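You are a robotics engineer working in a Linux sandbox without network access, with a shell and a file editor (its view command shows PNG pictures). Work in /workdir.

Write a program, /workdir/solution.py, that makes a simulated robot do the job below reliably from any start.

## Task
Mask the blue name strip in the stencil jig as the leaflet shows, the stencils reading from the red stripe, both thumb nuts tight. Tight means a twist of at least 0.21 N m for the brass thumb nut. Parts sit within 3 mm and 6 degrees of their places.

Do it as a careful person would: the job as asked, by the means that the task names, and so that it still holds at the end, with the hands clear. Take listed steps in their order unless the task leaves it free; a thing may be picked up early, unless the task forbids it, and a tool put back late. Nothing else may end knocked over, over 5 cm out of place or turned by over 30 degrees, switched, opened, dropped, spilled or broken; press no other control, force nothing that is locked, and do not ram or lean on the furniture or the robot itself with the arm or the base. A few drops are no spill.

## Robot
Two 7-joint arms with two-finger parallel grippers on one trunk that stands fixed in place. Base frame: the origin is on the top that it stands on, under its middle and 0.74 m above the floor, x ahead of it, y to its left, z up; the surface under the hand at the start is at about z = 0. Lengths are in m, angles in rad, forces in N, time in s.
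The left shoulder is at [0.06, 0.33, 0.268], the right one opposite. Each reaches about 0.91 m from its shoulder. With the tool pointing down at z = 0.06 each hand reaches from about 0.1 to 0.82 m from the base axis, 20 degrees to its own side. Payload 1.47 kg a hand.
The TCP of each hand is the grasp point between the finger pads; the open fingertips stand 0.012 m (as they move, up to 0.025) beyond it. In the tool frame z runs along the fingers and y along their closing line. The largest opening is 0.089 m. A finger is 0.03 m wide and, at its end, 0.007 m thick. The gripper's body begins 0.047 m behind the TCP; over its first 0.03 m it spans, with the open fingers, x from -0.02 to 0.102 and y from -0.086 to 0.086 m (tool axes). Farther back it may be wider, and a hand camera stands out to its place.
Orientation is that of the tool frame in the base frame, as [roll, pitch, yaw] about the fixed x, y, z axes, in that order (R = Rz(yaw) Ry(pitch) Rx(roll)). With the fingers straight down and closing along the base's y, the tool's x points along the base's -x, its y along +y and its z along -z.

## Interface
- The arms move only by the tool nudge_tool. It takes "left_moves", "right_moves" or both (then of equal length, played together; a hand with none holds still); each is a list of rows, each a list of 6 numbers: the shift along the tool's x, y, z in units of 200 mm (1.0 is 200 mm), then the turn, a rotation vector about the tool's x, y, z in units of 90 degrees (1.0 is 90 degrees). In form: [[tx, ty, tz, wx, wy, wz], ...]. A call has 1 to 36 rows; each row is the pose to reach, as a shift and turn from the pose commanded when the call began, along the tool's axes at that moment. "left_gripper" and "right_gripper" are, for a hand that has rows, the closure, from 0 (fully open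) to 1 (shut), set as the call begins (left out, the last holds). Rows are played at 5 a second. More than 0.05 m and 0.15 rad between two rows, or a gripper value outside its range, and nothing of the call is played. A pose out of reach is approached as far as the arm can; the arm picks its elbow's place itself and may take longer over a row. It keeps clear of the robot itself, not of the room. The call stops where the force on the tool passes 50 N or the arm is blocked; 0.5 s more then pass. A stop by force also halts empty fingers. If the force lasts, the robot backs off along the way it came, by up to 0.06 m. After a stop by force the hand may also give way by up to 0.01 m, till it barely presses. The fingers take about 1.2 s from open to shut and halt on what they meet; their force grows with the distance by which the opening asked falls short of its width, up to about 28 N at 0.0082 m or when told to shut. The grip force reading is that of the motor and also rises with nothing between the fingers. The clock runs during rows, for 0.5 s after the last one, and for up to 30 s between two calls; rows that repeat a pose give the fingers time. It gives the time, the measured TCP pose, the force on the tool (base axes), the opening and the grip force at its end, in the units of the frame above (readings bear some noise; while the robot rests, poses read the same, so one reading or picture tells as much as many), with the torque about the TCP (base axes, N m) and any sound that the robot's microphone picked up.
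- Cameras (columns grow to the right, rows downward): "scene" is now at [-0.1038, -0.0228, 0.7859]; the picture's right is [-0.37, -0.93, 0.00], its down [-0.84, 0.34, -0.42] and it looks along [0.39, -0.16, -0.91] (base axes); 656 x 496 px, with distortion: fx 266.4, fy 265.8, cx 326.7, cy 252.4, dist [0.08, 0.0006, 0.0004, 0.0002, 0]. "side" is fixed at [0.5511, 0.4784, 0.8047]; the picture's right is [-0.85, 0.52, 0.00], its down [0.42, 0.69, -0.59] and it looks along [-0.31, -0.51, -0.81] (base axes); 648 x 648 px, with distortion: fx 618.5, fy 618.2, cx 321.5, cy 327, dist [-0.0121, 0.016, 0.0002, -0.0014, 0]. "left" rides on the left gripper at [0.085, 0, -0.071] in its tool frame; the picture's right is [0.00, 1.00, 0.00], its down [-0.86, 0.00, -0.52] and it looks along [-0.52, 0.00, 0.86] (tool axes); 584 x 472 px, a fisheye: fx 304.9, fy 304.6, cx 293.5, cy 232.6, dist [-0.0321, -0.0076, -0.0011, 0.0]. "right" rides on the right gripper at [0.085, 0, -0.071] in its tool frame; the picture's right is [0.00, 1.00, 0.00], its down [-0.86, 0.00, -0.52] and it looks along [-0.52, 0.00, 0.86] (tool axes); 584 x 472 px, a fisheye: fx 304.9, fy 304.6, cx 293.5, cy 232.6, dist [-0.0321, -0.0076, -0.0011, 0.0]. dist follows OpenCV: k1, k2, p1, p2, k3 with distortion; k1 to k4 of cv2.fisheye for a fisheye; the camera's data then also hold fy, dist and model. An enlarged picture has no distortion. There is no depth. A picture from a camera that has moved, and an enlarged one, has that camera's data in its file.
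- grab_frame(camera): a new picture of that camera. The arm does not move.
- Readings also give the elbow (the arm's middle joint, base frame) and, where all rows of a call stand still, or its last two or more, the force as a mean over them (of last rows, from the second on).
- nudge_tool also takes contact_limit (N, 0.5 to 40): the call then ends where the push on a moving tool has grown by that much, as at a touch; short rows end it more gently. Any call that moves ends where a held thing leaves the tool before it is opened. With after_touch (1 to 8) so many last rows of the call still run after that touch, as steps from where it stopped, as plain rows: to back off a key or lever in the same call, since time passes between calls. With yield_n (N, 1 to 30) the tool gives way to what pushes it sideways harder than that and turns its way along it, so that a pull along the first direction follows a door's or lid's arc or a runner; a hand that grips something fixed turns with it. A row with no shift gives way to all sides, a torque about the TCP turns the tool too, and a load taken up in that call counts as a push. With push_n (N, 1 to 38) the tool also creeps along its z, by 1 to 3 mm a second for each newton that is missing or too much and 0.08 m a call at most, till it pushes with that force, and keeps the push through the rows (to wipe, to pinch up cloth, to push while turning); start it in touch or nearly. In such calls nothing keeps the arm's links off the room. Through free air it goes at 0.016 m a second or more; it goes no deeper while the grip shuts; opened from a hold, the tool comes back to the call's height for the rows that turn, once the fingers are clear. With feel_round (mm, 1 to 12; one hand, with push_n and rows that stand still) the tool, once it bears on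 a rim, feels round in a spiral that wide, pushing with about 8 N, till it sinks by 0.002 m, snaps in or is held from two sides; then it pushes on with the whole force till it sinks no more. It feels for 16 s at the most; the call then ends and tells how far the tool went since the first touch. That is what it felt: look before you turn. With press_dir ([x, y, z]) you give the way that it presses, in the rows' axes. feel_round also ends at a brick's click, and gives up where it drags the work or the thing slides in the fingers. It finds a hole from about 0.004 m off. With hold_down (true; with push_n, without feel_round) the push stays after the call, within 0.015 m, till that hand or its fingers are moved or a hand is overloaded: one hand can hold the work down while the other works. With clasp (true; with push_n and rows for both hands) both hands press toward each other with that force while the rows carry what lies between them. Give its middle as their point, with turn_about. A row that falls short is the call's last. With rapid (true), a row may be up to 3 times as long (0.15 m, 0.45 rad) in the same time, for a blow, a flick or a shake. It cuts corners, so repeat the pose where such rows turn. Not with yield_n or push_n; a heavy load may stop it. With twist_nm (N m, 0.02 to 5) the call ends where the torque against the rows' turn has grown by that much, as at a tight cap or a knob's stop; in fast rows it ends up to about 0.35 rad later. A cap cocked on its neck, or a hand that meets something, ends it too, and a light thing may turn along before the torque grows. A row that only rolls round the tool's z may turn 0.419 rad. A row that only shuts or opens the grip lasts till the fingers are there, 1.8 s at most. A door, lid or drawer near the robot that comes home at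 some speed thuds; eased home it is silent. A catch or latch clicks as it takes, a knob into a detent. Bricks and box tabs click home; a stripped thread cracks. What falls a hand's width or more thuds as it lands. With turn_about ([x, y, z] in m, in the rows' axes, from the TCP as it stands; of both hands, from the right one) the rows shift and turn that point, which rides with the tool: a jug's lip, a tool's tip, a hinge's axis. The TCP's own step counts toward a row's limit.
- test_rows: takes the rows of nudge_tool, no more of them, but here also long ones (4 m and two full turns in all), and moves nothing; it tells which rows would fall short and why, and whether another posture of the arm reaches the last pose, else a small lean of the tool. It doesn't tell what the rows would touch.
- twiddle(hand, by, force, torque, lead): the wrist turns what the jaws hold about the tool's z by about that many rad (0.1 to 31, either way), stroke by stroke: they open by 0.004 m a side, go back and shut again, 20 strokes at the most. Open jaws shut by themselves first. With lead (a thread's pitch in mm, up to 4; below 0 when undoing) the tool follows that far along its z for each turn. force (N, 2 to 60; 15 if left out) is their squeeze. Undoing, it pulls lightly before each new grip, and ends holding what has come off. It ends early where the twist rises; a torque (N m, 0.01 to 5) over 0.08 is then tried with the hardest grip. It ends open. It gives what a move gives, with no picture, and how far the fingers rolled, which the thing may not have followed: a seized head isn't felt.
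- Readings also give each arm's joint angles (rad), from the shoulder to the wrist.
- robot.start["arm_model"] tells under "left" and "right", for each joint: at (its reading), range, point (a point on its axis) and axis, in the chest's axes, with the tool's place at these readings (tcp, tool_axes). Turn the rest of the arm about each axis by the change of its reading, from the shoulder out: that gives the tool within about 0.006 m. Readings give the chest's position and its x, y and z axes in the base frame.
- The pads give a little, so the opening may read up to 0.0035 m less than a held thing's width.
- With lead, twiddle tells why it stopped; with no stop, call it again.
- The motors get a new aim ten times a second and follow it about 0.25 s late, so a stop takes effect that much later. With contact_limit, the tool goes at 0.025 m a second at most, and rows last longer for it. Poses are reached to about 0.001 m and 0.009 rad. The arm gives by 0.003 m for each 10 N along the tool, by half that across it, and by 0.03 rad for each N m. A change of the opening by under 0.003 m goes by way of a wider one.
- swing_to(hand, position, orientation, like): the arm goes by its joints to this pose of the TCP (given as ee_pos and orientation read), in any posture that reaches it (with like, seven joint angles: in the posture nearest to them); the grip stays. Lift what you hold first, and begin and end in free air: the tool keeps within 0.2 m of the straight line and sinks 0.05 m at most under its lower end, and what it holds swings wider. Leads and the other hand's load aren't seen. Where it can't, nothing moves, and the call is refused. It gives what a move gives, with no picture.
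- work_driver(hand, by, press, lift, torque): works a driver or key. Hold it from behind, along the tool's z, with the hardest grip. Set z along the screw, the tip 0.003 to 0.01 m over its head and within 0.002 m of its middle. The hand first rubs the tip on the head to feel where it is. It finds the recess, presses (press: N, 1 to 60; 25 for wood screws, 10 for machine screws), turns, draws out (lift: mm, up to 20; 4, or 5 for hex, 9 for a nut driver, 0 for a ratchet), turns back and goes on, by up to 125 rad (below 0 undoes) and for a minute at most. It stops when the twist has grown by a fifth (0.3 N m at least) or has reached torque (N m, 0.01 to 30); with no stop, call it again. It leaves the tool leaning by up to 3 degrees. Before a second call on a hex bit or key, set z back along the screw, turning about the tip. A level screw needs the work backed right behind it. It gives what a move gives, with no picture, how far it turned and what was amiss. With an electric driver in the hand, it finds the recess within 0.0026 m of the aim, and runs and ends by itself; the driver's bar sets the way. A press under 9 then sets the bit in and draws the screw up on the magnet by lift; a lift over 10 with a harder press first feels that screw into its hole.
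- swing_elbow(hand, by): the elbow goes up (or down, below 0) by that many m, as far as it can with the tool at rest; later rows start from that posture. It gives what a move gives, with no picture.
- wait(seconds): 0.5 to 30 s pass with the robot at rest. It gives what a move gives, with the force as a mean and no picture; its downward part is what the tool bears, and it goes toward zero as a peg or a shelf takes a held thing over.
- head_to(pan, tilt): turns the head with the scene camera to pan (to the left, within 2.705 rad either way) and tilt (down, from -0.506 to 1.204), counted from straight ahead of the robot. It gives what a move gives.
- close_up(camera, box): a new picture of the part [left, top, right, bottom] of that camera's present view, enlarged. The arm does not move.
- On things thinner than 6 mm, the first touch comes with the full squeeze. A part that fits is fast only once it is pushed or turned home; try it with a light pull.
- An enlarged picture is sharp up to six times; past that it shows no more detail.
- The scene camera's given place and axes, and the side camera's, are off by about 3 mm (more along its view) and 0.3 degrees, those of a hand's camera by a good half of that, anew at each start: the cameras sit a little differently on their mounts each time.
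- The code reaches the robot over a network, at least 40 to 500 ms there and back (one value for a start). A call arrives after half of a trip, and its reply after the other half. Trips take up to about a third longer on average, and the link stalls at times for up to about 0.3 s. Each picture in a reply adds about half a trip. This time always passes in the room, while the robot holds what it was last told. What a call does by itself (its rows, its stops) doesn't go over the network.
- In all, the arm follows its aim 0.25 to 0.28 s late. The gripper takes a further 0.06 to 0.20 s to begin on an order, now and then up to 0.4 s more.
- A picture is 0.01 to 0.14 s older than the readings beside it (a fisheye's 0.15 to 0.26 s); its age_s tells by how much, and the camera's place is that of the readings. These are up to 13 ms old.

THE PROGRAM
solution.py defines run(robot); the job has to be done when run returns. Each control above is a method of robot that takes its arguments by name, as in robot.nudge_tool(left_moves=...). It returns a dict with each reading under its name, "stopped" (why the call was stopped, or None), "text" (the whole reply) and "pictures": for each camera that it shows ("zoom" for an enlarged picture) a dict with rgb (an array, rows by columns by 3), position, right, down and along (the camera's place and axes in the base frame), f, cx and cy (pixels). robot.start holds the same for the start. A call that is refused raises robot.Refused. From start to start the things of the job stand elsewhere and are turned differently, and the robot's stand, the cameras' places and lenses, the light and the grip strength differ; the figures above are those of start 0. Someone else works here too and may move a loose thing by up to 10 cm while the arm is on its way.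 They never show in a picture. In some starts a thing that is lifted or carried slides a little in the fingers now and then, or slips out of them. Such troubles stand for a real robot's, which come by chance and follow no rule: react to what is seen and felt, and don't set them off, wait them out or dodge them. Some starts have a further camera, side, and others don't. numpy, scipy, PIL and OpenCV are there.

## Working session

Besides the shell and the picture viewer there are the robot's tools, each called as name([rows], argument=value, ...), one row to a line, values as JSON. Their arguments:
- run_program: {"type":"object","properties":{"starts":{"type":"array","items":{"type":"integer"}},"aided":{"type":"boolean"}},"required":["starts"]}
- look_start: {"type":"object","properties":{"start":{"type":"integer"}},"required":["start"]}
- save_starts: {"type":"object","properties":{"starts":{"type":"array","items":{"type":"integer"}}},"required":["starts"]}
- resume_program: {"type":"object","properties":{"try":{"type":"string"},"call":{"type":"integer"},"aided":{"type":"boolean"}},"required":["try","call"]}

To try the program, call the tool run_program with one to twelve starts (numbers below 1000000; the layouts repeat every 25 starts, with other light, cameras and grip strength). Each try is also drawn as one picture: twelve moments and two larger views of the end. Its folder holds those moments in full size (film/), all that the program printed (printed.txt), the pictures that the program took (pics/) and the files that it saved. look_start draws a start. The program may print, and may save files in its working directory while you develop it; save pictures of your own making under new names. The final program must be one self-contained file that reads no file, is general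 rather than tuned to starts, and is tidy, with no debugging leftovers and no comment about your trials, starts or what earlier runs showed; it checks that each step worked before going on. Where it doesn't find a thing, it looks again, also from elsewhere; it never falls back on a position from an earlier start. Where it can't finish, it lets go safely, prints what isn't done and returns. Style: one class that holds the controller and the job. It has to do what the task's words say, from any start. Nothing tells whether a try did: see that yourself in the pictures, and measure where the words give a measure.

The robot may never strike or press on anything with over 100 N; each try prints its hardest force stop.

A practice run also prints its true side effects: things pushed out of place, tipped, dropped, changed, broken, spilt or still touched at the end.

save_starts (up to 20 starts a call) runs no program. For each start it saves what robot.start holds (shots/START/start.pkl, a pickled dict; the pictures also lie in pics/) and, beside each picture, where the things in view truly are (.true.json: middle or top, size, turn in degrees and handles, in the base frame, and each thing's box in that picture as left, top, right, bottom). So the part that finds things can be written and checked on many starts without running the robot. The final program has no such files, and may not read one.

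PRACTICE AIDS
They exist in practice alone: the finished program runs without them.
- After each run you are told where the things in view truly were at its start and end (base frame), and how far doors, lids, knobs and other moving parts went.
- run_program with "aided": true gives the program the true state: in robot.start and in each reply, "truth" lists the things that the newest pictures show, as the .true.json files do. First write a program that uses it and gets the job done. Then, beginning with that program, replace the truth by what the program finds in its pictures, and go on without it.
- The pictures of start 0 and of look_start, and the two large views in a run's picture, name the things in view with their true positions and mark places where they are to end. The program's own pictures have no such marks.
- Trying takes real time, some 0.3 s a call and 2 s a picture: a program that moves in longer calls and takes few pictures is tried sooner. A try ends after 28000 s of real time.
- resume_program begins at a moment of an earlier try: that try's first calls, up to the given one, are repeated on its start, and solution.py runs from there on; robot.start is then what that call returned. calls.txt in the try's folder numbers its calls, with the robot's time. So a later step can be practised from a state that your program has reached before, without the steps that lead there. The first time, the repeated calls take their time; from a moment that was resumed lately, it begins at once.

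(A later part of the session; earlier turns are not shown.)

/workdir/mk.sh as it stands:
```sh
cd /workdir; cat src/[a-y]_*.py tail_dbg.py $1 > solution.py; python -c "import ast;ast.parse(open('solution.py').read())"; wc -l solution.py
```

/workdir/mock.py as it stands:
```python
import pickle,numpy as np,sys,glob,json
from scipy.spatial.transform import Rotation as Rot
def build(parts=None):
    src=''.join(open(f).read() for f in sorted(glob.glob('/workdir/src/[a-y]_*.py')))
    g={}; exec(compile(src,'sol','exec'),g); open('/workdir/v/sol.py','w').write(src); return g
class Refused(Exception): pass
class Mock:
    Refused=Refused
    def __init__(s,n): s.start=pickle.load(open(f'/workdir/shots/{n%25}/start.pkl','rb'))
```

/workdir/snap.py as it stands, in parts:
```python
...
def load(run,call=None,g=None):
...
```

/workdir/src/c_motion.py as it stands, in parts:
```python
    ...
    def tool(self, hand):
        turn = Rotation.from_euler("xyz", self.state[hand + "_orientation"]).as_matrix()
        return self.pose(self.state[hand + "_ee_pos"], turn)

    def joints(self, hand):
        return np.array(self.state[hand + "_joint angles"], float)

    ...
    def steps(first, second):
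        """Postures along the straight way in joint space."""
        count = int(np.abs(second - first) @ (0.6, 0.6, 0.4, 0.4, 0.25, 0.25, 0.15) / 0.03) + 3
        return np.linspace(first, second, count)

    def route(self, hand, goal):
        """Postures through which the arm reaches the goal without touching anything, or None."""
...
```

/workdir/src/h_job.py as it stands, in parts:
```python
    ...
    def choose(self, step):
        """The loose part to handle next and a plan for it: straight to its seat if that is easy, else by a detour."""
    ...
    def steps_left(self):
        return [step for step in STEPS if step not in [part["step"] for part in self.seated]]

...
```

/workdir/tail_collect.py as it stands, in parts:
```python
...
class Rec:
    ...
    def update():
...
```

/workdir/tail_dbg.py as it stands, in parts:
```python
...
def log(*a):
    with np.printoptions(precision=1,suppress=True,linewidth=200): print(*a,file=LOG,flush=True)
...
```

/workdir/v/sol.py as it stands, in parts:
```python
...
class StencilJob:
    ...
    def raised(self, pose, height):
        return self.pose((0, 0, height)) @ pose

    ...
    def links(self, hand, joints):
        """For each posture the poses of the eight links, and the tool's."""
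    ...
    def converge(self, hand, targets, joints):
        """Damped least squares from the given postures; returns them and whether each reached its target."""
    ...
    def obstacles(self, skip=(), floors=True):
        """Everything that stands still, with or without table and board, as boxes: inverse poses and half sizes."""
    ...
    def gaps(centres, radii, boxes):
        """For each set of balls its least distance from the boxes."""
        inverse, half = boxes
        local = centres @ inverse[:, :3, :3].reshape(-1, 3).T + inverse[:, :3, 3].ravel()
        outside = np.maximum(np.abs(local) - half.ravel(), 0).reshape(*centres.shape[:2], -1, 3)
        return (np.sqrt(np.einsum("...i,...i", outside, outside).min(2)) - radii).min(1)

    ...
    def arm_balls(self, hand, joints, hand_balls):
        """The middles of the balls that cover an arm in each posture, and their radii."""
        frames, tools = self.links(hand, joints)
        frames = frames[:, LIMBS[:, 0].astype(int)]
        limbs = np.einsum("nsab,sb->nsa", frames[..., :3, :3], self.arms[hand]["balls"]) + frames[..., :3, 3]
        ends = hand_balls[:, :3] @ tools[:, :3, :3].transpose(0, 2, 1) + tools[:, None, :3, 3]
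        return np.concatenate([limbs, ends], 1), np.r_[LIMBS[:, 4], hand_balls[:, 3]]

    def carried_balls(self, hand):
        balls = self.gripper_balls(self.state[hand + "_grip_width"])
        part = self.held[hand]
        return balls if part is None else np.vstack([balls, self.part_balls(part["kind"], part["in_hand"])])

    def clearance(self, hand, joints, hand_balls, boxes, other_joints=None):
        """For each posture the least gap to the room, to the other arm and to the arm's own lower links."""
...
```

```bash
cd /workdir && cat src/g_plan.py; cat tail_dbg.py; cat ck.py
```

```text
    # ------------------------------------------------------------------ choosing a grip

    def grip(self, across, toward, tips, half_width):
        """A grip in the part's frame: the closing line, the fingers' direction and the fingertips' place."""
        axes = np.c_[np.cross(across, toward), across, toward]
        return {"tool": self.pose(tips - self.fingertip(2 * half_width) * toward, axes), "width": 2 * half_width}

    def square_grips(self, kind):
        """Grips from straight above a part, with which it can be put into the jig, the best first."""
        half = HALF[kind]
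        depths = {"strip": (0.008, 0.006), "stencil": (0.0095, 0.007), "frame": (0.0095, 0.0075, 0.0055),
                  "nut": (0.011, 0.008)}[kind]
        # A long part is taken off its middle, so that the hand's camera sees one of its ends.
        offset = {"strip": 0.02, "frame": 0.03}.get(kind, 0)
        options = [(0, depth, 0.5 * rank) for rank, depth in enumerate(depths)]
        if kind == "stencil":
            options += [(0.3, 0.007, 1.0), (-0.3, 0.007, 1.0)]
        grips = []
        for slant, depth, cost in options:
            for yaw in np.arange(12) * np.pi / 6 if kind == "nut" else (0, np.pi):
                ahead = np.array([np.cos(yaw), np.sin(yaw), 0])
                grip = self.grip(np.cross(ahead, (0, 0, 1)), np.sin(slant) * ahead - (0, 0, np.cos(slant)),
                                 offset * ahead + (0, 0, half[2] - depth), half[1])
                grips.append({**grip, "cost": cost})
        return grips

    @staticmethod
    def holds(kind, down):
        """Where the fingers can close on a part, in its frame.

        Each hold is the closing line, the half width, the middle, how far past it the fingertips may go, and a cost.
        """
        half, (x, y, z) = HALF[kind], np.eye(3)
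        broad, narrow = (0.004, 0.0, -0.004), (0.004, 0.0015, -0.0005)
        if kind == "stencil":
            # Across its narrow way only the plate of a stencil can be gripped.
            return [(y, half[1], 0 * z, broad, 0), (x, half[0], 0.0085 * z, (0.007, 0.0035, 0.0015), 0.6)]
        if kind == "nut" and abs(down[2]) < 0.8:
            return [(np.cross(down, z) / np.hypot(*down[:2]), half[0], RIM_Z * z, narrow, 0),
                    (z, half[2], 0 * z, broad, 0)]
        if kind == "nut":
            return [(np.cos(yaw) * x + np.sin(yaw) * y, half[0], RIM_Z * z, narrow, 0)
                    for yaw in np.arange(4) * np.pi / 4]
        others = [(z, half[2], 0)] if kind == "strip" else [(y, BAR_HALF, side * BAR_Y) for side in (1, -1)]
        return [(axis, half_width, along * x + aside * y, broad if kind == "strip" else narrow,
                 20 * (abs(along) + abs(aside)))
                for axis, half_width, aside in [(y, half[1], 0), *others] for along in (0, 0.04, -0.04)]

    def slanted_grips(self, part):
        """Grips across any level axis of a part, from above or aslant, with which it can be moved or turned."""
        down, grips = -part["pose"][2, :3], []
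        slants = (0.3, 0.45, 0.6, 0.9) if part["kind"] in SMALL else (0.3,)
        shifts = (0, 0.006, -0.006) if part["kind"] in SMALL else (0,)
        for axis, half_width, middle, depths, cost in self.holds(part["kind"], down):
            if abs(axis @ down) > 0.65:
                continue
            toward = down - axis * (axis @ down)
            toward /= np.linalg.norm(toward)
            for slant, shift in [(0, 0), *itertools.product((*slants, *np.negative(slants)), shifts)]:
                way = Rotation.from_rotvec(slant * axis).apply(toward)
                for side, (rank, depth) in itertools.product((1, -1), enumerate(depths)):
                    grip = self.grip(side * axis, way, middle + depth * way + shift * np.cross(axis, way), half_width)
                    grips.append({**grip, "cost": cost + abs(slant) + 0.5 * rank + 50 * abs(shift)})
        return grips

    def crowding(self, hand, tools, balls):
        """How far the gripper comes into the room that an arm keeps free round its own foot."""
        centres = balls[:, :3] @ tools[:, :3, :3].transpose(0, 2, 1) + tools[:, None, :3, 3]
        reach = np.linalg.norm((centres - self.arms[hand]["foot"])[..., :2], axis=2) - balls[:, 3]
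        return np.maximum(np.where(centres[..., 2] < 0.06, 0.081, 0.063) - reach, 0).max(1)

    def takeable(self, part, grips):
        """Those grips with which a hand gets round the part where it lies, each with hand, opening and posture."""
        boxes, result = self.obstacles([part]), []
        retreat = RETREAT[part["kind"]]
        for width, (spare, penalty) in itertools.product({grip["width"] for grip in grips}, ((0.018, 0), (0.008, 0.6))):
            opening = min(width + spare, OPENING)
            balls = np.vstack([self.gripper_balls(opening), self.gripper_balls(width)])
            done = {id(grip["tool"]) for grip in result if grip["roomy"]}
            left = [grip for grip in grips if grip["width"] == width and id(grip["tool"]) not in done]
            tools = np.array([part["pose"] @ grip["tool"] for grip in left]).reshape(-1, 4, 4)
            fits = self.tool_gaps(tools, balls, boxes) > 0.001 if left else np.zeros(0, bool)
            for hand in HANDS if fits.any() else ():
                joints, cost = self.free_postures(hand, tools[fits], balls, boxes)
                above, reached = self.converge(hand, tools[fits] @ self.pose((0, 0, -retreat)), joints)
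                for share in (0.3, 0.65, 1):
                    reached &= self.clearance(hand, joints + share * (above - joints), balls, boxes, PARKED) > 0.001
                crowding = self.crowding(hand, tools[fits], balls)
                cost += penalty + self.effort(hand, above) + 400 * crowding + 10 * (crowding > 0.004)
                cost[~reached] = np.inf
                result += [{**grip, "hand": hand, "opening": opening, "above": q, "cost": grip["cost"] + c,
                            "roomy": crowded == 0}
                           for grip, q, c, crowded in zip(itertools.compress(left, fits), above, cost, crowding)
                           if np.isfinite(c)]
        return sorted(result, key=lambda grip: grip["cost"])

    def best_set_down(self, part, options):
        """Of some (grip, pose of the part, extra cost) the cheapest that the grip's hand can reach, or None."""
        boxes, plans = self.obstacles([part]), []
        for hand, width in {(grip["hand"], grip["width"]) for grip, _, _ in options}:
            mine = [option for option in options if (option[0]["hand"], option[0]["width"]) == (hand, width)]
            tools = np.array([goal @ grip["tool"] for grip, goal, _ in mine])
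            balls = self.gripper_balls(min(width + 0.01, OPENING))
            joints, cost = self.free_postures(hand, tools, balls, boxes)
            plans += [{**grip, "goal": goal, "there": q, "cost": grip["cost"] + extra + c}
                      for (grip, goal, extra), q, c in zip(mine, joints, cost) if np.isfinite(c)]
        return min(plans, key=lambda plan: plan["cost"], default=None)

    def plan_direct(self, part, seats):
        """A grip with which one hand takes the part and puts it on one of its seats, or None."""
        if part["pose"][2, 2] < 0.8 or part["name"] is None:
            return None
        grips = self.takeable(part, self.square_grips(part["kind"]))
        return self.best_set_down(part, [({**grip, "direct": True}, seat, 0) for grip in grips[:16] for seat in seats])

    def free_spots(self, part, seats):
        """Open places on the board from which a hand can bring the part to its seat, the nearest first."""
        spots = [(x, y, BOARD_TOP) for x in np.linspace(-0.3, 0.3, 13) for y in (-0.12, -0.06, 0, 0.06, 0.11)]
        spots = self.apply(self.jig, spots)
        boxes = self.obstacles([part])
        room = self.gaps(spots[:, None], 0, self.obstacles([part], floors=False))
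        away = np.linalg.norm(spots - part["pose"][:3, 3], axis=1)
        order = np.argsort(away - 8 * np.minimum(room, 0.08))
        spots = spots[order][(room[order] > 0.044) & (away[order] > 0.04)]
        grip, usable = self.square_grips(part["kind"])[0], np.zeros(len(spots), bool)
        balls = self.gripper_balls(grip["width"])
        for hand in HANDS if len(spots) else ():
            if self.free_postures(hand, [seat @ grip["tool"] for seat in seats], PALM, boxes)[1].min() < 3:
                tools = [self.pointing_down(spot + (0, 0, height), yaw) for spot in spots for yaw in (1.57, -1.57)
                         for height in (0.05, 0.04 + RETREAT[part["kind"]])]
                usable |= self.free_postures(hand, tools, balls, boxes)[1].reshape(-1, 2, 2).max(2).min(1) < 0.8
        return spots[usable]

    def turnings(self, part, grip):
        """Ways to set a gripped part down, upright or toward that or else as it lies: (pose over a spot, cost)."""
        up = part["pose"][2, :3]
        tilt = np.arccos(np.clip(up[2], -1, 1))
        hinge = np.cross(up, (0, 0, 1)) if tilt < 2.8 else grip["tool"][:3, 1]
        hinge = hinge / (np.linalg.norm(hinge) + 1e-9)
        settles = {"stencil": 0.4, "nut": 0.6, "strip": 0.85, "frame": 0.85}[part["kind"]]
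        leans = [0] if tilt < 0.6 else [0, settles / 2, settles] if tilt < 2 else [1.4, -1.4, 1.6, -1.6, 1.8, -1.8]
        leans = [(lean, 1.5 * abs(lean)) for lean in leans]
        if tilt >= 0.6:
            leans.append((np.pi if tilt > 2.4 else np.pi / 2, 8))
        fingers = np.vstack([self.gripper_balls(min(grip["width"] + spare, OPENING)) for spare in (0, 0.01)])
        result = []
        for lean, cost in leans:
            turned = self.pose(turn=lean * hinge)
            tool = turned @ grip["tool"]
            needed = 0.002 - (self.apply(tool, fingers[:, :3])[:, 2] - fingers[:, 3]).min()
            height = -self.apply(turned, np.vstack(self.models[part["kind"]]["bodies"]))[:, 2].min()
            if tool[2, 2] < -0.5 and needed < height + 0.006:
                cost += 2 * (1 + tool[2, 2]) + 100 * max(0, needed - height)
                result.append((self.raised(turned, max(height, needed)), cost))
        return result

    def plan_detour(self, part, seats):
        """A grip with which the part is brought to an open place, and turned upright or toward that, or None."""
        options = [(grip, *turning) for grip in self.takeable(part, self.slanted_grips(part))
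                   for turning in self.turnings(part, grip)]
        options = sorted(options, key=lambda option: option[0]["cost"] + option[2])
        by_hand = [[option for option in options if option[0]["hand"] == hand] for hand in HANDS]
        spots = self.free_spots(part, seats) if options else []
        neighbours, balls = self.obstacles([part], floors=False), self.part_balls(part["kind"], np.eye(4))
        for rank, first in itertools.product(range(0, min(12, max(map(len, by_hand))), 3), range(0, len(spots), 4)):
            goals = [(grip, self.pose(spot, (0, 0, yaw)) @ turned, cost + 0.3 * abs(np.cos(yaw)))
                     for mine in by_hand for grip, turned, cost in mine[rank:rank + 3]
                     for spot in spots[first:first + 4] for yaw in np.arange(8) * np.pi / 4]
            roomy = self.tool_gaps([goal for _, goal, _ in goals], balls, neighbours) > 0.014
            plan = self.best_set_down(part, list(itertools.compress(goals, roomy)))
            if plan is not None:
                return {**plan, "direct": False}
        return None

    def seats(self, kind, name, x):
        """The poses in which a part is rightly placed at x along the jig."""
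        turns = 4 if kind == "nut" else 2 if kind != "stencil" or name == "zero" else 1
        return [self.jig @ self.pose((x, 0, SEAT_Z[kind]), (0, 0, 2 * np.pi * i / turns)) for i in range(turns)]

import pickle, traceback, copy
SNAP=("jig","mount","loose","seated","held","aim","setbacks","home","knocks")
NAMES={'blue name strip':('strip','strip'),'black clamp frame':('frame','frame'),'brass thumb nut':('nut','nut')}
LOG=open('log.txt','w')
def log(*a):
    with np.printoptions(precision=1,suppress=True,linewidth=200): print(*a,file=LOG,flush=True)
class Rec:
    """Development only: logs calls and keeps the pictures."""
    def __init__(s,r): s.r=r; s.start=r.start; s.Refused=r.Refused; s.truth=r.start.get('truth') or []; s.pics=[]; s.n=0; s.t=0; s.ev=[]; s.snaps={}
    def __getattr__(s,n):
        def f(**k):
            J=s.job; s.snaps[s.n]=copy.deepcopy({a:getattr(J,a) for a in SNAP if hasattr(J,a)})
            s.n+=1
            try: x=getattr(s.r,n)(**k)
            except s.Refused as e: log('  REFUSED',n,str(e)[:200]); raise
            s.t=x.get('time_s',s.t)
            if x.get('truth') is not None: s.truth=x['truth']
            if x.get('stopped') and 'as much as was asked' not in x['stopped'] and 'it sank' not in x['stopped']: log(f'  #{s.n} STOP',n,x['stopped'][:110])
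            for key in x:
                if 'sound' in key or 'heard' in key: log(f'  #{s.n} SOUND',x[key])
            if n in('grab_frame','close_up'):
                for c,p in x['pictures'].items():
                    p=dict(p); p['rgb']=None
                    s.pics.append({'camera':k['camera'],'pic':p,'n':s.n,'truth':x.get('truth'),'w':s.job.state.get(k['camera']+'_grip_width'),'tool':s.job.tool(k['camera']) if k['camera'] in HANDS else None})
            return x
        return f
def nearest(R,pose,kind):
    c=[t for t in R.truth if NAMES.get(t['name'],(t['name'].split()[-1],))[0]==kind]
    if not c: return ''
    t=min(c,key=lambda t:np.linalg.norm(np.array(t['centre'])-pose[:3,3]))
    return f"err {np.round((pose[:3,3]-t['centre'])*1000,1)} {t['name'].split()[0]} tilt {np.degrees(np.arccos(np.clip(pose[2,2],-1,1))):.0f}/{t['tilt']}"
def dbg(J,what,*a):
    R=J.robot; head=f'#{R.n} t{R.t:.0f} {what}'
    if what=='held':
        hand,merit,n,view,model,pose,old,new=a; d=new@np.linalg.inv(old)
        log(head,f'{merit:.2f} n{n}',(new[:3,3]-old[:3,3])*1000,J.between(np.eye(4),d)[3:]*1000,nearest(R,pose,model['kind']),'w',J.state[hand+'_grip_width'])
        R.ev.append((what,len(R.pics)-1,dict(J.held[hand]),pose))
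    elif what=='plan': log(head,a[0]['name'],a[1]['hand'],'direct' if a[1]['direct'] else 'DETOUR',round(float(a[1]['cost']),2),a[0]['pose'][:3,3]*1000)
    elif what=='seen': log(head,a[0]['name'],f"{a[0]['edges']:.2f} {a[0]['area']:.2f}",nearest(R,a[0]['pose'],a[0]['kind'])); R.ev.append((what,len(R.pics)-1,dict(a[0]),a[0]['pose']))
    elif what=='shows': log(head,a[0]['name'],f'{a[1]:.2f}',a[2][[0,1,2,5]]*1000); R.ev.append((what,len(R.pics)-1,dict(a[0]),a[3]))
    elif what=='felt': log(head,round(a[1]*1000,1),J.state.get(f'the {a[0]} tool went since the first touch'),np.array(J.state[a[0]+'_force']))
    elif what in('lowered','twiddle'): log(head,round(a[1]*1000,1),np.array(J.state[a[0]+'_force']),np.array(J.state[a[0]+'_ft_torque'])*100,getattr(J,'_touched','') if what=='lowered' else '')
    elif what=='touched': J._touched=round(a[1]*1000,1)
    elif what=='settle': J._before=a[1]
    elif what=='settled':
        d=(a[1]-J._before)[:3,3]*1000
        if np.linalg.norm(d)>1.5: log(head,d)
    elif what=='seat': log(head,a[0]*1000)
    else: log(head,*a)
StencilJob.dbg=dbg
def traced(name,show):
    f=getattr(StencilJob,name)
    def g(J,*a,**k):
        r=f(J,*a,**k); s=show(J,r,*a)
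        if s is not None: log(f'#{J.robot.n} t{J.robot.t:.0f} {name}',s)
        return r
    setattr(StencilJob,name,g)
traced('calibrate',lambda J,r:f"{r} {np.round(J.jig[:2,3]*1000,1)} {np.arctan2(J.jig[0,0],-J.jig[1,0])*1000:.1f} {[np.round(J.between(np.eye(4),J.mount[h])*1000,1) for h in HANDS]}")
traced('survey',lambda J,r,*a:' '.join(f"{p['name']}:{p['edges']:.2f}/{p['area']:.2f}" for p in J.loose))
traced('scan',lambda J,r,h,k,e:f"{h} known {len(k)} doubtful {np.round(r,2).tolist()}")
traced('attempt',lambda J,r,*a:f'{a[0][1]} {"ok" if r is None else np.round(r,3).tolist()}')
traced('review',lambda J,r:f'{r}')
traced('put_back',lambda J,r,*a:'')
def why(J,r,hand,target):
    if not r and not J.state['stopped']: return f"short {np.round(J.between(J.tool(hand),target)*1000)} {[l[:150] for l in J.state['text'].split(chr(10)) if not l.startswith(('left','right','chest','time'))]}"
traced('arrived',why)
traced('swing',lambda J,r,h,q:f'POSTURE {h} {np.round(q,2).tolist()} got {np.round(J.joints(h),2).tolist()}' if r and np.abs(J.joints(h)-q).max()>0.15 else None)
for n in('grasp','lift','bring','travel','inspect','insert','find_stud','tighten'): traced(n,lambda J,r,*a:None if r else 'FAILED')
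def resumed(robot,folder,call):
    D=pickle.load(open(f'/workdir/runs/{folder}/data.pkl','rb')); R=Rec(robot); R.start=D['start']; J=StencilJob(R); R.job=J; R.n=call
    J.state=robot.start if 'left_ee_pos' in robot.start else robot.wait(seconds=0.5)
    J.jig,J.mount=D['jig'],D['mount']; J.__dict__.update(D.get('snaps',{}).get(call,{})); J.aim={h:J.tool(h) for h in HANDS}
    return R,J
RESUME=None
def main(J): J.run()
def run(robot):
    if RESUME: R,J=resumed(robot,*RESUME)
    else: R=Rec(robot); J=StencilJob(R); R.job=J
    try: main(J)
    except Exception: print(traceback.format_exc()[-700:]); log(traceback.format_exc())
    finally:
        pickle.dump({'pics':R.pics,'ev':R.ev,'snaps':R.snaps,'jig':J.jig,'mount':J.mount,'start':{k:v for k,v in robot.start.items()}},open('data.pkl','wb'))
        print('seated',len(J.seated),'t',round(R.t),'calls',R.n)
import sys,glob,re
for f in sorted(glob.glob(f'runs/{sys.argv[1]}_start*/log.txt')):
    L=open(f).read().split('\n'); seq=[]; kind=None; out=[]; notes=[]; nuts=[]
    for l in L:
        w=l.split()
        if ' plan ' in l: kind=w[3:6]
        if ' lowered ' in l: seq.append(w[3])
        if ' felt ' in l: seq[-1]+='>'+w[3]
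        if ' wrench ' in l: v=eval(l[l.index('['):]); nuts.append(f"{'/'.join(seq)} w{max(v)}")
        if ' attempt ' in l:
            if len(seq)>3: out.append(f"{kind[0]}:"+','.join(seq))
            seq=[]
            if w[4]!='ok': notes.append(f'{w[0]} LOST {w[3]}')
        m=re.search(r'(\w+ FAILED|put_back|REFUSED|SOUND \w+|left the tool|on nothing|DROPTEST \w+|review \[|Traceback|calibrate False|force on the tool|blocked|arrived short \[.*?\])',l)
        if m and m.group(1) not in('bring FAILED',): notes.append(re.sub(r' +',' ',m.group(1)))
    print(f[5:-8],f"det{sum('DETOUR' in l for l in L)//2}",'; '.join(nuts),'|',' '.join(out),'|',', '.join(notes))
```

```bash
cd /workdir && grep -n -E "lowered|held|attempt|plan|put_back" runs/038_start120/log.txt | sed -n 1,110p | cut -c1-170
```

```text
6:#46 t70 plan strip left direct 0.66 [177.2 -94.1  18.5]
11:#52 t87 plan strip left direct 0.09 [177.5 -93.6  18.3]
14:#63 t106 held 0.91 n1 [-0.9  0.4 -1.2] [0.4 3.1 1.3] err [ 0.2 -0.7  0.7] blue tilt 0/0 w 0.044
15:#66 t112 lowered 0.8 [-1.  1.  1.] [-5.  1. 15.] 0.8
17:#70 t117 attempt strip ok
18:#70 t117 plan arrow left direct 0.29 [416.7 284.1  11.8]
20:#73 t121 plan arrow left direct 0.13 [417.3 285.   10.5]
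23:#85 t138 held 0.88 n1 [0.7 0.8 2.7] [-6.2  1.8 -6.3] err [-0.3 -0.5  0.5] arrow tilt 0/1 w 0.0533
24:#89 t145 lowered 2.9 [-0.8  4.   4.2] [ 5. -7.  8.] 3.1
25:#91 t146 held 0.87 n1 [ 0.2  0.  -0.3] [-4.5  0.8 -2.4] err [-1.1 -0.9  0.3] arrow tilt 0/1 w 0.0533
26:#95 t153 lowered 3.3 [-0.9  5.1  3.6] [10. -2.  1.] 3.3
27:#97 t155 held 0.88 n1 [-0.2  0.   0.2] [-0.4 -2.6  0.4] err [-1.3 -0.1 -0. ] arrow tilt 0/1 w 0.0533
28:#100 t161 lowered 5.6 [-0.1  0.5  0.3] [-6. -2.  4.] 5.6
29:#102 t162 held 0.88 n1 [ 0.   0.  -0.1] [ 0.4  1.2 -0.3] err [-0.7 -0.8  0.3] arrow tilt 0/1 w 0.0533
30:#105 t168 lowered 0.9 [ 0.2  0.1 -0.7] [0. 0. 1.] 0.9
32:#109 t172 attempt arrow ok
33:#109 t172 plan one left direct 0.54 [270.3  69.6  22.2]
35:#112 t176 plan one left direct 0.24 [270.6  70.   19.2]
38:#124 t194 held 0.82 n1 [ 0.   0.8 -0.5] [-2.9  3.7  1.1] err [-1.1 -0.1  0.5] one tilt 0/1 w 0.0533
39:#127 t200 lowered 0.9 [-0.5  0.   0.4] [0. 3. 1.] 0.9
41:#131 t204 attempt one ok
42:#131 t204 plan zero left direct 0.44 [360.6  71.3  19.6]
44:#134 t208 plan zero left direct 0.25 [360.4  71.7  19.3]
48:#142 t222 attempt zero [[0.36, 0.072, 0.0]]
49:  #143 STOP swing_to stopped (left hand): the held thing left the tool; the commanded pose is now the measured one
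53:#149 t229 plan zero left direct 0.37 [356.   75.3  21. ]
55:#152 t234 plan zero left direct 0.24 [356.1  76.1  19.2]
58:#164 t252 held 0.84 n1 [-1.2  0.6  3.7] [  0.7 -15.2   1.1] err [-0.5 -0.3 -0.6] zero tilt 1/0 w 0.053
60:#168 t260 lowered 2.4 [-1.3  3.8  5.4] [ 5.  1. -3.] 2.9
61:#170 t261 held 0.85 n1 [-0.1  0.   0. ] [-1.2 -5.1 -1.1] err [-0.7 -0.4 -1. ] zero tilt 0/1 w 0.053
62:#174 t268 lowered 3.9 [0.2 3.5 3. ] [ 2. -2.  2.] 3.9
63:#176 t269 held 0.85 n1 [-0.  0.  0.] [ 0.3  0.4 -0.2] err [-0.2  0.4 -0.5] zero tilt 0/1 w 0.053
64:#179 t274 lowered 16.0 [ 0.4 -0.7  0.4] [-3.  0.  1.] 16.0
65:#181 t275 held 0.82 n1 [ 0.1  0.  -0.2] [-2.  -1.4 -3. ] err [-0.6  0.1 -0.1] zero tilt 0/1 w 0.053
66:#185 t282 lowered 2.6 [-1.2  3.   3.6] [ 1.  9. -2.] 3.1
67:#187 t283 held 0.87 n1 [-0.1 -0.   0.2] [1.5 0.5 2.8] err [-0.2  0.7 -0.8] zero tilt 0/1 w 0.053
68:#191 t291 lowered 3.3 [-0.2  2.8  4. ] [4. 4. 3.] 3.3
69:#193 t292 held 0.86 n1 [ 0.1  0.  -0.1] [-1.1  1.5 -1. ] err [-0.7 -0.1 -0.9] zero tilt 0/1 w 0.053
70:#197 t299 lowered 4.8 [-1.6  5.9  3.6] [10.  1. -2.] 4.8
71:#199 t300 held 0.87 n1 [-0.1 -0.   0.1] [-0.6 -1.1 -0.7] err [-1.   0.6 -0.9] zero tilt 0/1 w 0.053
72:#202 t306 lowered 5.4 [ 0.6  0.5 -0.1] [3. 0. 2.] 5.4
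73:#204 t307 held 0.85 n1 [ 0. -0. -0.] [ 2.1 -0.5  1.4] err [-0.8  0.6 -0.6] zero tilt 0/1 w 0.053
74:#208 t314 lowered 3.9 [-1.   5.8  5.8] [8. 2. 4.] 3.9
76:#212 t319 held 0.89 n1 [ 0.4 -0.  -0.4] [2.  7.  2.2] err [ 0.5  0.2 -0.9] zero tilt 0/1 w 0.053
77:#215 t325 lowered 0.1 [-0.8  0.2  0.2] [2. 0. 0.] 0.1
78:#219 t330 put_back 
79:#219 t330 attempt zero ok
83:#223 t335 plan zero left direct 0.71 [355.9  75.   19.1]
85:#226 t340 plan zero left direct 0.52 [356.1  73.8  19.4]
88:#238 t358 held 0.88 n1 [-0.   0.6  2.8] [1.8 0.3 4.4] err [ 0.7 -1.2  0.2] zero tilt 0/1 w 0.0532
89:#241 t365 lowered 0.2 [ 0.1  0.6 -0.3] [-3.  1. -2.] 0.2
91:#245 t369 attempt zero ok
92:#245 t369 plan zero right direct 1.81 [134.  153.4  15.8]
97:#254 t387 plan zero right direct 1.69 [132.2 154.3  14.2]
100:#268 t411 held 0.89 n1 [-1.5  0.9 -0.1] [1.4 7.3 1.4] err [-1.  -0.7 -0.9] zero tilt 1/1 w 0.0531
101:#271 t415 lowered 15.8 [-0.1 -1.1  0.9] [-2.  2.  0.] 15.8
102:#273 t416 held 0.86 n1 [ 0.5 -0.1 -0.4] [2.5 8.  4.7] err [-0.8 -1.2  0.2] zero tilt 1/1 w 0.0531
103:#276 t421 lowered 16.5 [-0.1 -0.7  0.2] [ 1. -1. -2.] 16.5
104:#278 t422 held 0.88 n1 [-0.6  0.1  0.5] [ -2.  -10.7  -2.2] err [-1.4 -1.  -0.2] zero tilt 1/0 w 0.0531
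105:#281 t428 lowered 0.3 [-0.2 -0.3  0.5] [2. 3. 0.] 0.3
107:#285 t433 attempt zero ok
108:#285 t433 plan letter left direct 1.18 [481.  117.9  20. ]
111:#293 t450 plan letter left direct 0.71 [481.4 118.4  19.2]
114:#305 t471 held 0.90 n1 [-1.8  0.6  0.5] [ 1.8 -4.7 -0.6] err [ 0.  -1.5 -0.5] letter tilt 1/0 w 0.0534
115:#308 t478 lowered -0.0 [-0.8 -0.7  0.8] [-3.  0. -1.] -0.0
117:#312 t482 attempt letter ok
118:#312 t482 plan star left direct 1.03 [352.2 172.6  20.7]
120:#315 t486 plan star left direct 0.75 [352.8 172.5  19.8]
123:  #324 STOP swing_to stopped (left hand): the held thing left the tool; the commanded pose is now the measured one
127:#325 t503 attempt star [[0.357, -0.217, 0.0]]
130:#330 t508 plan star left direct 0.61 [401.9  77.9  19.6]
132:#333 t515 plan star left direct 0.17 [401.7  79.2  19.4]
135:#344 t531 held 0.87 n1 [-2.   0.7  0.5] [ 4.4 -5.9  1.6] err [-1.3 -0.3 -0.3] star tilt 0/1 w 0.0533
136:#348 t539 lowered 2.7 [-0.2  3.3  4.7] [ 1. -2. -1.] 3.1
137:#350 t540 held 0.90 n1 [ 0. -0. -0.] [0.2 1.3 0.1] err [-0.7 -0.5 -0.4] star tilt 0/1 w 0.0533
138:#354 t547 lowered 4.0 [-0.6  4.1  3.7] [ 6. -4.  5.] 4.0
139:#356 t548 held 0.89 n1 [-0. -0.  0.] [ 0.3 -1.3  1. ] err [-0.2  0.5 -0.3] star tilt 0/1 w 0.0533
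140:#360 t555 lowered 3.7 [-1.   3.2  4.7] [ 3.  6. -2.] 3.9
141:#362 t556 held 0.87 n1 [ 0.1  0.  -0. ] [0.9 0.3 0.5] err [-0.3 -0.4 -0.4] star tilt 0/1 w 0.0533
142:#365 t562 lowered 5.5 [ 0.8  0.4 -0.3] [ 1.  1. -1.] 5.5
143:#367 t563 held 0.88 n1 [-0.1  0.   0.1] [-0.6 -0.5 -0.5] err [-0.1  0.  -0.6] star tilt 0/1 w 0.0533
144:#371 t570 lowered 3.5 [-1.7  4.9  6.1] [ 7. -3.  0.] 3.6
145:#373 t572 held 0.89 n1 [ 0. -0. -0.] [-0.4  0.5 -0.1] err [-1.1 -0.1 -0.2] star tilt 0/1 w 0.0533
146:#377 t579 lowered 4.4 [-1.9  3.9  4.7] [ 3. -9.  4.] 4.7
147:#379 t580 held 0.90 n1 [ 0.  0. -0.] [0.2 0.4 0.2] err [-0.6  0.  -0.7] star tilt 0/1 w 0.0533
148:#383 t587 lowered 4.0 [-0.2  5.4  4.9] [ 9.  7. -4.] 4.1
149:#385 t588 held 0.86 n1 [-0.1  0.   0.1] [ 1.2 -0.8  1. ] err [-0.2  0.6 -0.1] star tilt 0/1 w 0.0533
150:#388 t594 lowered 6.4 [-0.1  0.3  0. ] [ 4. -1.  2.] 6.4
152:#391 t597 held 0.86 n1 [ 0.2 -0.  -0.2] [-0.7  4.5 -2.2] err [-0.1  0.   0.2] star tilt 0/1 w 0.0533
153:#394 t604 lowered -0.1 [-0.4  0.   0.1] [-2.  0.  3.] -0.1
154:#398 t608 put_back 
155:#398 t608 attempt star ok
163:#405 t612 plan star left direct 1.0 [401.2  78.2  19.2]
165:#408 t619 plan star left direct 0.73 [401.8  77.3  19.5]
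168:#419 t637 held 0.88 n1 [0.5 0.6 2.9] [ 5.3 -9.7  4.9] err [ 0.8 -1.   0.6] star tilt 1/0 w 0.0532
169:#422 t644 lowered 0.5 [-0.1  0.   0.1] [-1. -1.  0.] 0.5
171:#426 t648 attempt star ok
179:#434 t651 plan frame right direct 1.86 [ 223.6 -479.2   24. ]
181:#441 t669 plan frame right direct 1.57 [ 225.5 -479.1   21.5]
184:#452 t686 held 0.80 n1 [ 0.4  0.5 -0.1] [7.  4.5 6.5] err [ 0.2  0.4 -0.1] black tilt 1/1 w 0.0799
185:#455 t692 lowered -0.1 [-0.3 -0.1  0.8] [ 8. -3.  0.] -0.1
187:#459 t697 attempt frame ok
188:#459 t697 plan nut right direct 0.17 [ 422.6 -292.7   17.7]
190:#462 t702 plan nut right direct 0.1 [ 424.6 -291.1   17.8]
194:#473 t720 held 0.75 n18 [ 1.2  0.8 -0.4] [ -1.3 -45.3 -14.2] err [ 0.4 -0.2 -0. ] brass tilt 3/2 w 0.0288
195:#477 t728 lowered 1.0 [0.6 0.2 4.2] [6. 6. 1.] 1.0
202:#504 t914 attempt nut ok
203:#504 t914 plan nut right direct 2.41 [ 326.8 -368.4   17.9]
205:#507 t918 plan nut right direct 2.13 [ 328.7 -366.3   17.7]
208:#518 t935 held 0.78 n18 [ 1.2  0.8 -0.1] [  7.7 -19.6   0.6] err [ 1.1 -1.2  0.2] brass tilt 1/1 w 0.0288
```

```bash
cd /workdir && awk '/^#3[3-9][0-9] |^  #3[3-9][0-9] |^#4[0-2][0-9] /' runs/038_start107/log.txt | cut -c1-200; sed -n '355,372p' runs/038_start107/calls.txt | cut -c1-330; cat snap.py
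```

```text
#339 t780 seen nut 0.75 0.93 err [ 0.1  0.5 -0.4] brass tilt 0/0
#339 t780 plan nut left DETOUR 0.91 [ 135.1 -197.5    8.6]
#345 t798 shows nut 0.69 [ -0.5   0.2  -0.  -47.1]
#348 t805 lifted [0.1, -0.1, -0.4] 25.3
#351 t808 held 0.61 n18 [-6.6 -0.   4.7] [  11.  -183.6   15.4] err [-4.7 -0.1 -7.3] brass tilt 11/0 w 0.0286
#353 t814 lowered -5.0 [-0.8  0.5 -0.7] [-2. -6. -2.] -5.0
#357 t819 attempt nut ok
#357 t819 plan nut left direct 0.29 [ 257.6 -209.3   18. ]
#358 t822 travel FAILED
#358 t822 plan nut left direct 0.3 [ 257.6 -209.3   18. ]
#359 t824 travel FAILED
#359 t824 plan nut left direct 0.3 [ 257.6 -209.3   18. ]
#360 t825 travel FAILED
#360 t825 plan nut left direct 0.33 [ 257.6 -209.3   18. ]
#361 t827 travel FAILED
#361 t827 plan nut left direct 0.4 [ 257.6 -209.3   18. ]
#362 t829 travel FAILED
#362 t829 plan nut left direct 0.46 [ 257.6 -209.3   18. ]
#363 t831 travel FAILED
#363 t831 plan nut left direct 0.6 [ 257.6 -209.3   18. ]
#364 t833 travel FAILED
#364 t833 attempt nut []
#365 t835 travel FAILED
#366 t836 travel FAILED
#367 t838 travel FAILED
#368 t839 travel FAILED
#376 t856 scan right known 10 doubtful []
#376 t856 survey nut:0.74/0.71
#376 t856 plan nut left direct 0.74 [ 258.9 -210.3   17.8]
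#383 t875 seen nut 0.90 0.96 err [ 0.7  1.1 -0.4] brass tilt 1/0
#383 t875 plan nut left direct 0.16 [ 258.7 -208.9   17.6]
#387 t883 shows nut 0.62 [-0.4 -0.4  0.8 -7.3]
#390 t890 lifted [-0.2, 0.0, 0.3] 25.2
#394 t895 held 0.78 n18 [ 0.5 -0.1  0. ] [ 5.5 16.1  5.5] err [ 0.5  0.9 -0.2] brass tilt 1/1 w 0.0288
#397 t903 lowered 0.3 [ 0.3 -1.1 -2.3] [ 0.  2. -1.] 0.3
#398 t966 twiddle 4.8 [ 0.5 -0.2  0.6] [-1. -1.  3.] 
#399 t1026 twiddle 2.4 [-0.3  0.6  0.8] [0. 1. 1.] 
#400 t1060 twiddle 1.9 [-0.3  0.5  0.5] [0. 2. 3.] 
#420 t1083 wrench [0, 0.32, 0.27, 0.17, 0.02, 0.23, 0.27, 0.21, 0.09, -0.14, 0.26, 0.28, 0.14, 0.1, 0.01, 0.33, 0.29, 0.16]
#424 t1088 shows nut 0.68 [  0.5   0.2   0.3 -24.2]
#424 t1088 attempt nut ok
355 817.7 s nudge_tool
356 819.1 s nudge_tool
357 819.8 s close_up
358 821.6 s swing_to
359 823.5 s swing_to
360 825.4 s swing_to
361 827.2 s swing_to
362 829.0 s swing_to
363 831.0 s swing_to
364 832.8 s swing_to
365 834.7 s swing_to
366 836.2 s swing_to
367 837.8 s swing_to
368 839.2 s swing_to
369 842.5 s swing_to
370 845.5 s swing_to
371 848.4 s swing_to
372 850.7 s swing_to
import pickle,numpy as np,copy
from mock import *
def load(run,call=None,g=None):
    g=g or build(); D=pickle.load(open(f'/workdir/runs/{run}/data.pkl','rb'))
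    class M:
        Refused=Refused; start=D['start']
    g['StencilJob'].dbg=lambda *a:None
    J=g['StencilJob'](M); call=max(D['snaps']) if call is None else call
    J.__dict__.update(copy.deepcopy(D['snaps'][call])); J.state=dict(D['start'])
    for h in('left','right'): J.state[h+'_joint angles']=g['PARKED']; J.state[h+'_grip_width']=0.089
    return g,J,D
```

```bash
cd /workdir && grep -n -A28 "^#357 t819 attempt" runs/038_start107/log.txt | cut -c1-260; grep -h REFUSED runs/03[4-8]_start*/log.txt | cut -c1-200 | sed 's/[0-9.]\+/N/g' | sort | uniq -c | sort -rn | head
```

```text
138:#357 t819 attempt nut ok
139-#357 t819 plan nut left direct 0.29 [ 257.6 -209.3   18. ]
140-#358 t822 travel FAILED
141-#358 t822 plan nut left direct 0.3 [ 257.6 -209.3   18. ]
142-#359 t824 travel FAILED
143-#359 t824 plan nut left direct 0.3 [ 257.6 -209.3   18. ]
144-#360 t825 travel FAILED
145-#360 t825 plan nut left direct 0.33 [ 257.6 -209.3   18. ]
146-#361 t827 travel FAILED
147-#361 t827 plan nut left direct 0.4 [ 257.6 -209.3   18. ]
148-#362 t829 travel FAILED
149-#362 t829 plan nut left direct 0.46 [ 257.6 -209.3   18. ]
150-#363 t831 travel FAILED
151-#363 t831 plan nut left direct 0.6 [ 257.6 -209.3   18. ]
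152-#364 t833 travel FAILED
153-#364 t833 attempt nut []
154-#365 t835 travel FAILED
155-#366 t836 travel FAILED
156-#367 t838 travel FAILED
157-#368 t839 travel FAILED
158-#376 t856 scan right known 10 doubtful []
159-#376 t856 survey nut:0.74/0.71
160-#376 t856 plan nut left direct 0.74 [ 258.9 -210.3   17.8]
161-#383 t875 seen nut 0.90 0.96 err [ 0.7  1.1 -0.4] brass tilt 1/0
162-#383 t875 plan nut left direct 0.16 [ 258.7 -208.9   17.6]
163-#387 t883 shows nut 0.62 [-0.4 -0.4  0.8 -7.3]
164-#390 t890 lifted [-0.2, 0.0, 0.3] 25.2
165-#394 t895 held 0.78 n18 [ 0.5 -0.1  0. ] [ 5.5 16.1  5.5] err [ 0.5  0.9 -0.2] brass tilt 1/1 w 0.0288
166-#397 t903 lowered 0.3 [ 0.3 -1.1 -2.3] [ 0.  2. -1.] 0.3
      5   REFUSED swing_to it found no way there; nothing moved
```

```bash
cd /workdir && ls runs/038_start107 | head -20; cat x6.py; ls runs/038_start107/pics | sed -n '/^35[0-9]/p;/^36[0-9]/p' | head -20
```

```text
calls.txt
data.pkl
film
film.png
log.txt
pics
printed.txt
solution.py

RESUME=('034_start18',169)
def main(J):
    hand=[h for h in HANDS if J.held[h]][0]; rng=np.random.default_rng(0); base=J.raised(J.tool(hand),0.04); E={0:[],1:[]}
    for i in range(32):
        mode=i%2; T=J.pose((*rng.uniform(-0.06,0.03,1),*rng.uniform(-0.1,0.1,1),0))@base
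        q,ok=J.converge(hand,T[None],J.joints(hand)[None]); J.swing(hand,q[0]); e=[]
        def note():
            e.append((J.tool(hand)[:3,3]-t[:3,3])*1000)
            if mode: J.aim[hand]=J.tool(hand)
        t=T; note()
        t=J.pose((*rng.uniform(-0.001,0.001,2),0))@T; J.glide(hand,t); note()
        t=J.pose((*rng.uniform(-0.001,0.001,2),-0.011))@t; J.glide(hand,t,0.012,contact_limit=12); note()
        t=J.raised(t,-0.012); J.glide(hand,t,0.002,contact_limit=8); note()
        t=J.raised(t,-0.012); J.glide(hand,t,0.002,contact_limit=8); note()
        J.state=J.robot.wait(seconds=1); note()
        E[mode].append(e)
    for m in E:
        a=np.array(E[m]); log('mode',m); log(str(np.sqrt((a**2).mean(0)).round(2).tolist())); log(str(np.abs(a).max(0).round(1).tolist())); log(a[:6,:,:2].reshape(6,-1))
```

```bash
cd /workdir && cat > x7.py <<'E'

RESUME=('038_start107',358)
def main(J):
    log('joints',J.joints('left').round(3).tolist(),J.joints('right').round(3).tolist())
    pickle.dump({k:v for k,v in J.state.items() if k!='pictures'},open('state.pkl','wb'))
E
sh mk.sh x7.py
```

```text
1662 solution.py
```

resume_program(try="038_start107", call=358, aided=true)

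```text
start 107: the program ran to its end; ended at 822 s after 0 calls; force stops 0; side effects: none; picture: runs/039_start107/film.png
truly, at the start (base frame, m): blue name strip middle [0.252, -0.11, 0.019], turned -90.0 degrees; arrow stencil middle [0.531, 0.252, 0.019], turned 86.0 degrees; one stencil middle [0.197, 0.166, 0.015], turned 143.0 degrees; zero stencil middle [0.452, 0.253, 0.015], turned -4.0 degrees; zero stencil middle [0.468, 0.044, 0.019], turned 171.0 degrees; letter stencil middle [0.462, 0.17, 0.019], turned -14.0 degrees; star stencil middle [0.366, 0.275, 0.015], turned 120.0 degrees; black clamp frame middle [0.239, -0.433, 0.02], turned -1.0 degrees; brass thumb nut middle [0.135, -0.198, 0.009], turned -113.0 degrees; brass thumb nut middle [0.477, -0.03, 0.018], turned 16.0 degrees; stencil leaflet middle [0.636, -0.11, 0.142], turned -90.0 degrees; stencil jig middle [0.372, -0.11, 0.036], turned -90.0 degrees; stencil work board middle [0.472, -0.11, 0.009], turned -90.0 degrees
truly, at the end (base frame, m): blue name strip middle [0.373, -0.11, 0.031], turned -90.0 degrees; arrow stencil middle [0.373, -0.009, 0.033], turned -90.0 degrees; one stencil middle [0.372, -0.049, 0.033], turned -90.0 degrees; zero stencil middle [0.373, -0.13, 0.033], turned -90.0 degrees; zero stencil middle [0.372, -0.089, 0.033], turned -90.0 degrees; letter stencil middle [0.373, -0.169, 0.033], turned -90.0 degrees; star stencil middle [0.373, -0.209, 0.033], turned -90.0 degrees; black clamp frame middle [0.373, -0.111, 0.048], turned 90.0 degrees; brass thumb nut middle [0.258, -0.21, 0.018], turned -45.0 degrees; brass thumb nut middle [0.372, 0.036, 0.062], turned -6.0 degrees; stencil jig middle [0.372, -0.11, 0.036], turned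 -90.0 degrees; stencil work board middle [0.472, -0.11, 0.009], turned -90.0 degrees; stencil leaflet middle [0.636, -0.11, 0.142], turned -90.0 degrees
seated 9 t 0 calls 358
```

```bash
cd /workdir && cat runs/039_start107/log.txt && ls runs/039_start107 && cat > t37.py <<'E'
from snap import *
g,J,D=load('038_start107',358)
S=pickle.load(open('runs/039_start107/state.pkl','rb')); J.state.update(S)
J.aim={h:J.tool(h) for h in ('left','right')}
step=J.steps_left()[0]
part,plan=J.choose(step); hand=plan['hand']
np.set_printoptions(precision=3,suppress=True,linewidth=160)
print(hand,J.joints(hand),plan['above'],J.joints('right'),g['PARKED'])
balls,boxes=J.carried_balls(hand),J.obstacles()
print(J.clearance(hand,np.array([J.joints(hand),plan['above']]),balls,boxes))
print(J.clearance(hand,J.steps(J.joints(hand),plan['above']),balls,boxes))
print(J.route(hand,plan['above']))
print(J.knocks,J.route('right',g['PARKED']))
E
python t37.py
```

```text
joints [1.614, 0.405, -0.182, 1.927, -0.565, 0.826, 1.857] [-2.672, -0.36, -0.045, 0.911, -0.031, 2.583, 0.056]
calls.txt
data.pkl
film
film.png
log.txt
printed.txt
solution.py
state.pkl
left [ 1.614  0.405 -0.182  1.927 -0.565  0.826  1.857] [1.178 0.445 0.013 1.772 0.068 0.913 1.149] [-2.672 -0.36  -0.045  0.911 -0.031  2.583  0.056] [-2.8  -0.35  0.    0.9   0.    2.59  0.  ]
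[0.004 0.048]
[ 0.004  0.004  0.001 -0.001 -0.003 -0.005 -0.006 -0.006 -0.006 -0.005 -0.004 -0.002  0.001  0.004  0.007  0.011  0.015  0.02   0.025  0.028  0.031  0.033
  0.036  0.04   0.044  0.048]
None
0 [array([-2.8 , -0.35,  0.  ,  0.9 ,  0.  ,  2.59,  0.  ])]
```

```bash
cd /workdir && cat >> t37.py <<'E'
LIMBS=g['LIMBS']
def detail(q):
    c,r=J.arm_balls(hand,q[None],balls); link=np.r_[LIMBS[:,0],np.full(len(balls),8)]; pad=r+np.where(link<8,0.012,0)
    best=(9,)
    for i in np.where(link>=2)[0]:
        for b in range(len(boxes[0])):
            gp=J.gaps(c[:,i:i+1],pad[i:i+1],(boxes[0][b:b+1],boxes[1][b:b+1]))[0]
            if gp<best[0]: best=(round(gp,4),'link',link[i],'box',b,c[0,i])
    o,orad=J.arm_balls('right',J.joints('right'),J.carried_balls('right'))
    d=np.linalg.norm(c[0][:,None]-o[0][None],axis=2)-pad[:,None]-orad-0.024; d[link<2]=9
    i,j=np.unravel_index(d.argmin(),d.shape)
    return best,(round(d.min(),4),i,link[i],j,link[j])
for q in J.steps(J.joints(hand),plan['above'])[::6]: print(detail(q))
ends=np.array([J.joints(hand),plan['above']])
lifted=[J.raised(t,h) for t in J.links(hand,ends)[1] for h in (0.05,0.12,0.25)]
above,reached=J.converge(hand,np.array(lifted),np.repeat(ends,3,0)); print(reached,J.clearance(hand,above,balls,boxes))
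for q in above[:3]: print(detail(q))
E
python t37.py | tail -9
```

```text
((np.float64(0.0843), 'link', np.float64(8.0), 'box', 18, array([ 0.203, -0.256,  0.099])), (np.float64(0.0042), np.int64(27), np.float64(6.0), np.int64(6), np.float64(1.0)))
((np.float64(0.0739), 'link', np.float64(8.0), 'box', 18, array([ 0.217, -0.251,  0.096])), (np.float64(-0.0056), np.int64(26), np.float64(6.0), np.int64(12), np.float64(2.0)))
((np.float64(0.0703), 'link', np.float64(8.0), 'box', 18, array([ 0.228, -0.249,  0.096])), (np.float64(0.0008), np.int64(26), np.float64(6.0), np.int64(12), np.float64(2.0)))
((np.float64(0.0739), 'link', np.float64(8.0), 'box', 18, array([ 0.238, -0.249,  0.101])), (np.float64(0.0252), np.int64(26), np.float64(6.0), np.int64(12), np.float64(2.0)))
((np.float64(0.0784), 'link', np.float64(8.0), 'box', 26, array([ 0.272, -0.157,  0.108])), (np.float64(0.0436), np.int64(25), np.float64(6.0), np.int64(12), np.float64(2.0)))
[ True  True  True  True  True  True] [-0.021 -0.032 -0.074  0.036  0.027  0.038]
((np.float64(0.0969), 'link', np.float64(6.0), 'box', 2, array([ 0.07 , -0.122,  0.366])), (np.float64(-0.0207), np.int64(26), np.float64(6.0), np.int64(12), np.float64(2.0)))
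((np.float64(0.1066), 'link', np.float64(6.0), 'box', 2, array([ 0.064, -0.124,  0.433])), (np.float64(-0.0318), np.int64(27), np.float64(6.0), np.int64(12), np.float64(2.0)))
((np.float64(0.0792), 'link', np.float64(4.0), 'box', 3, array([0.075, 0.057, 0.602])), (np.float64(-0.074), np.int64(26), np.float64(6.0), np.int64(16), np.float64(4.0)))
```

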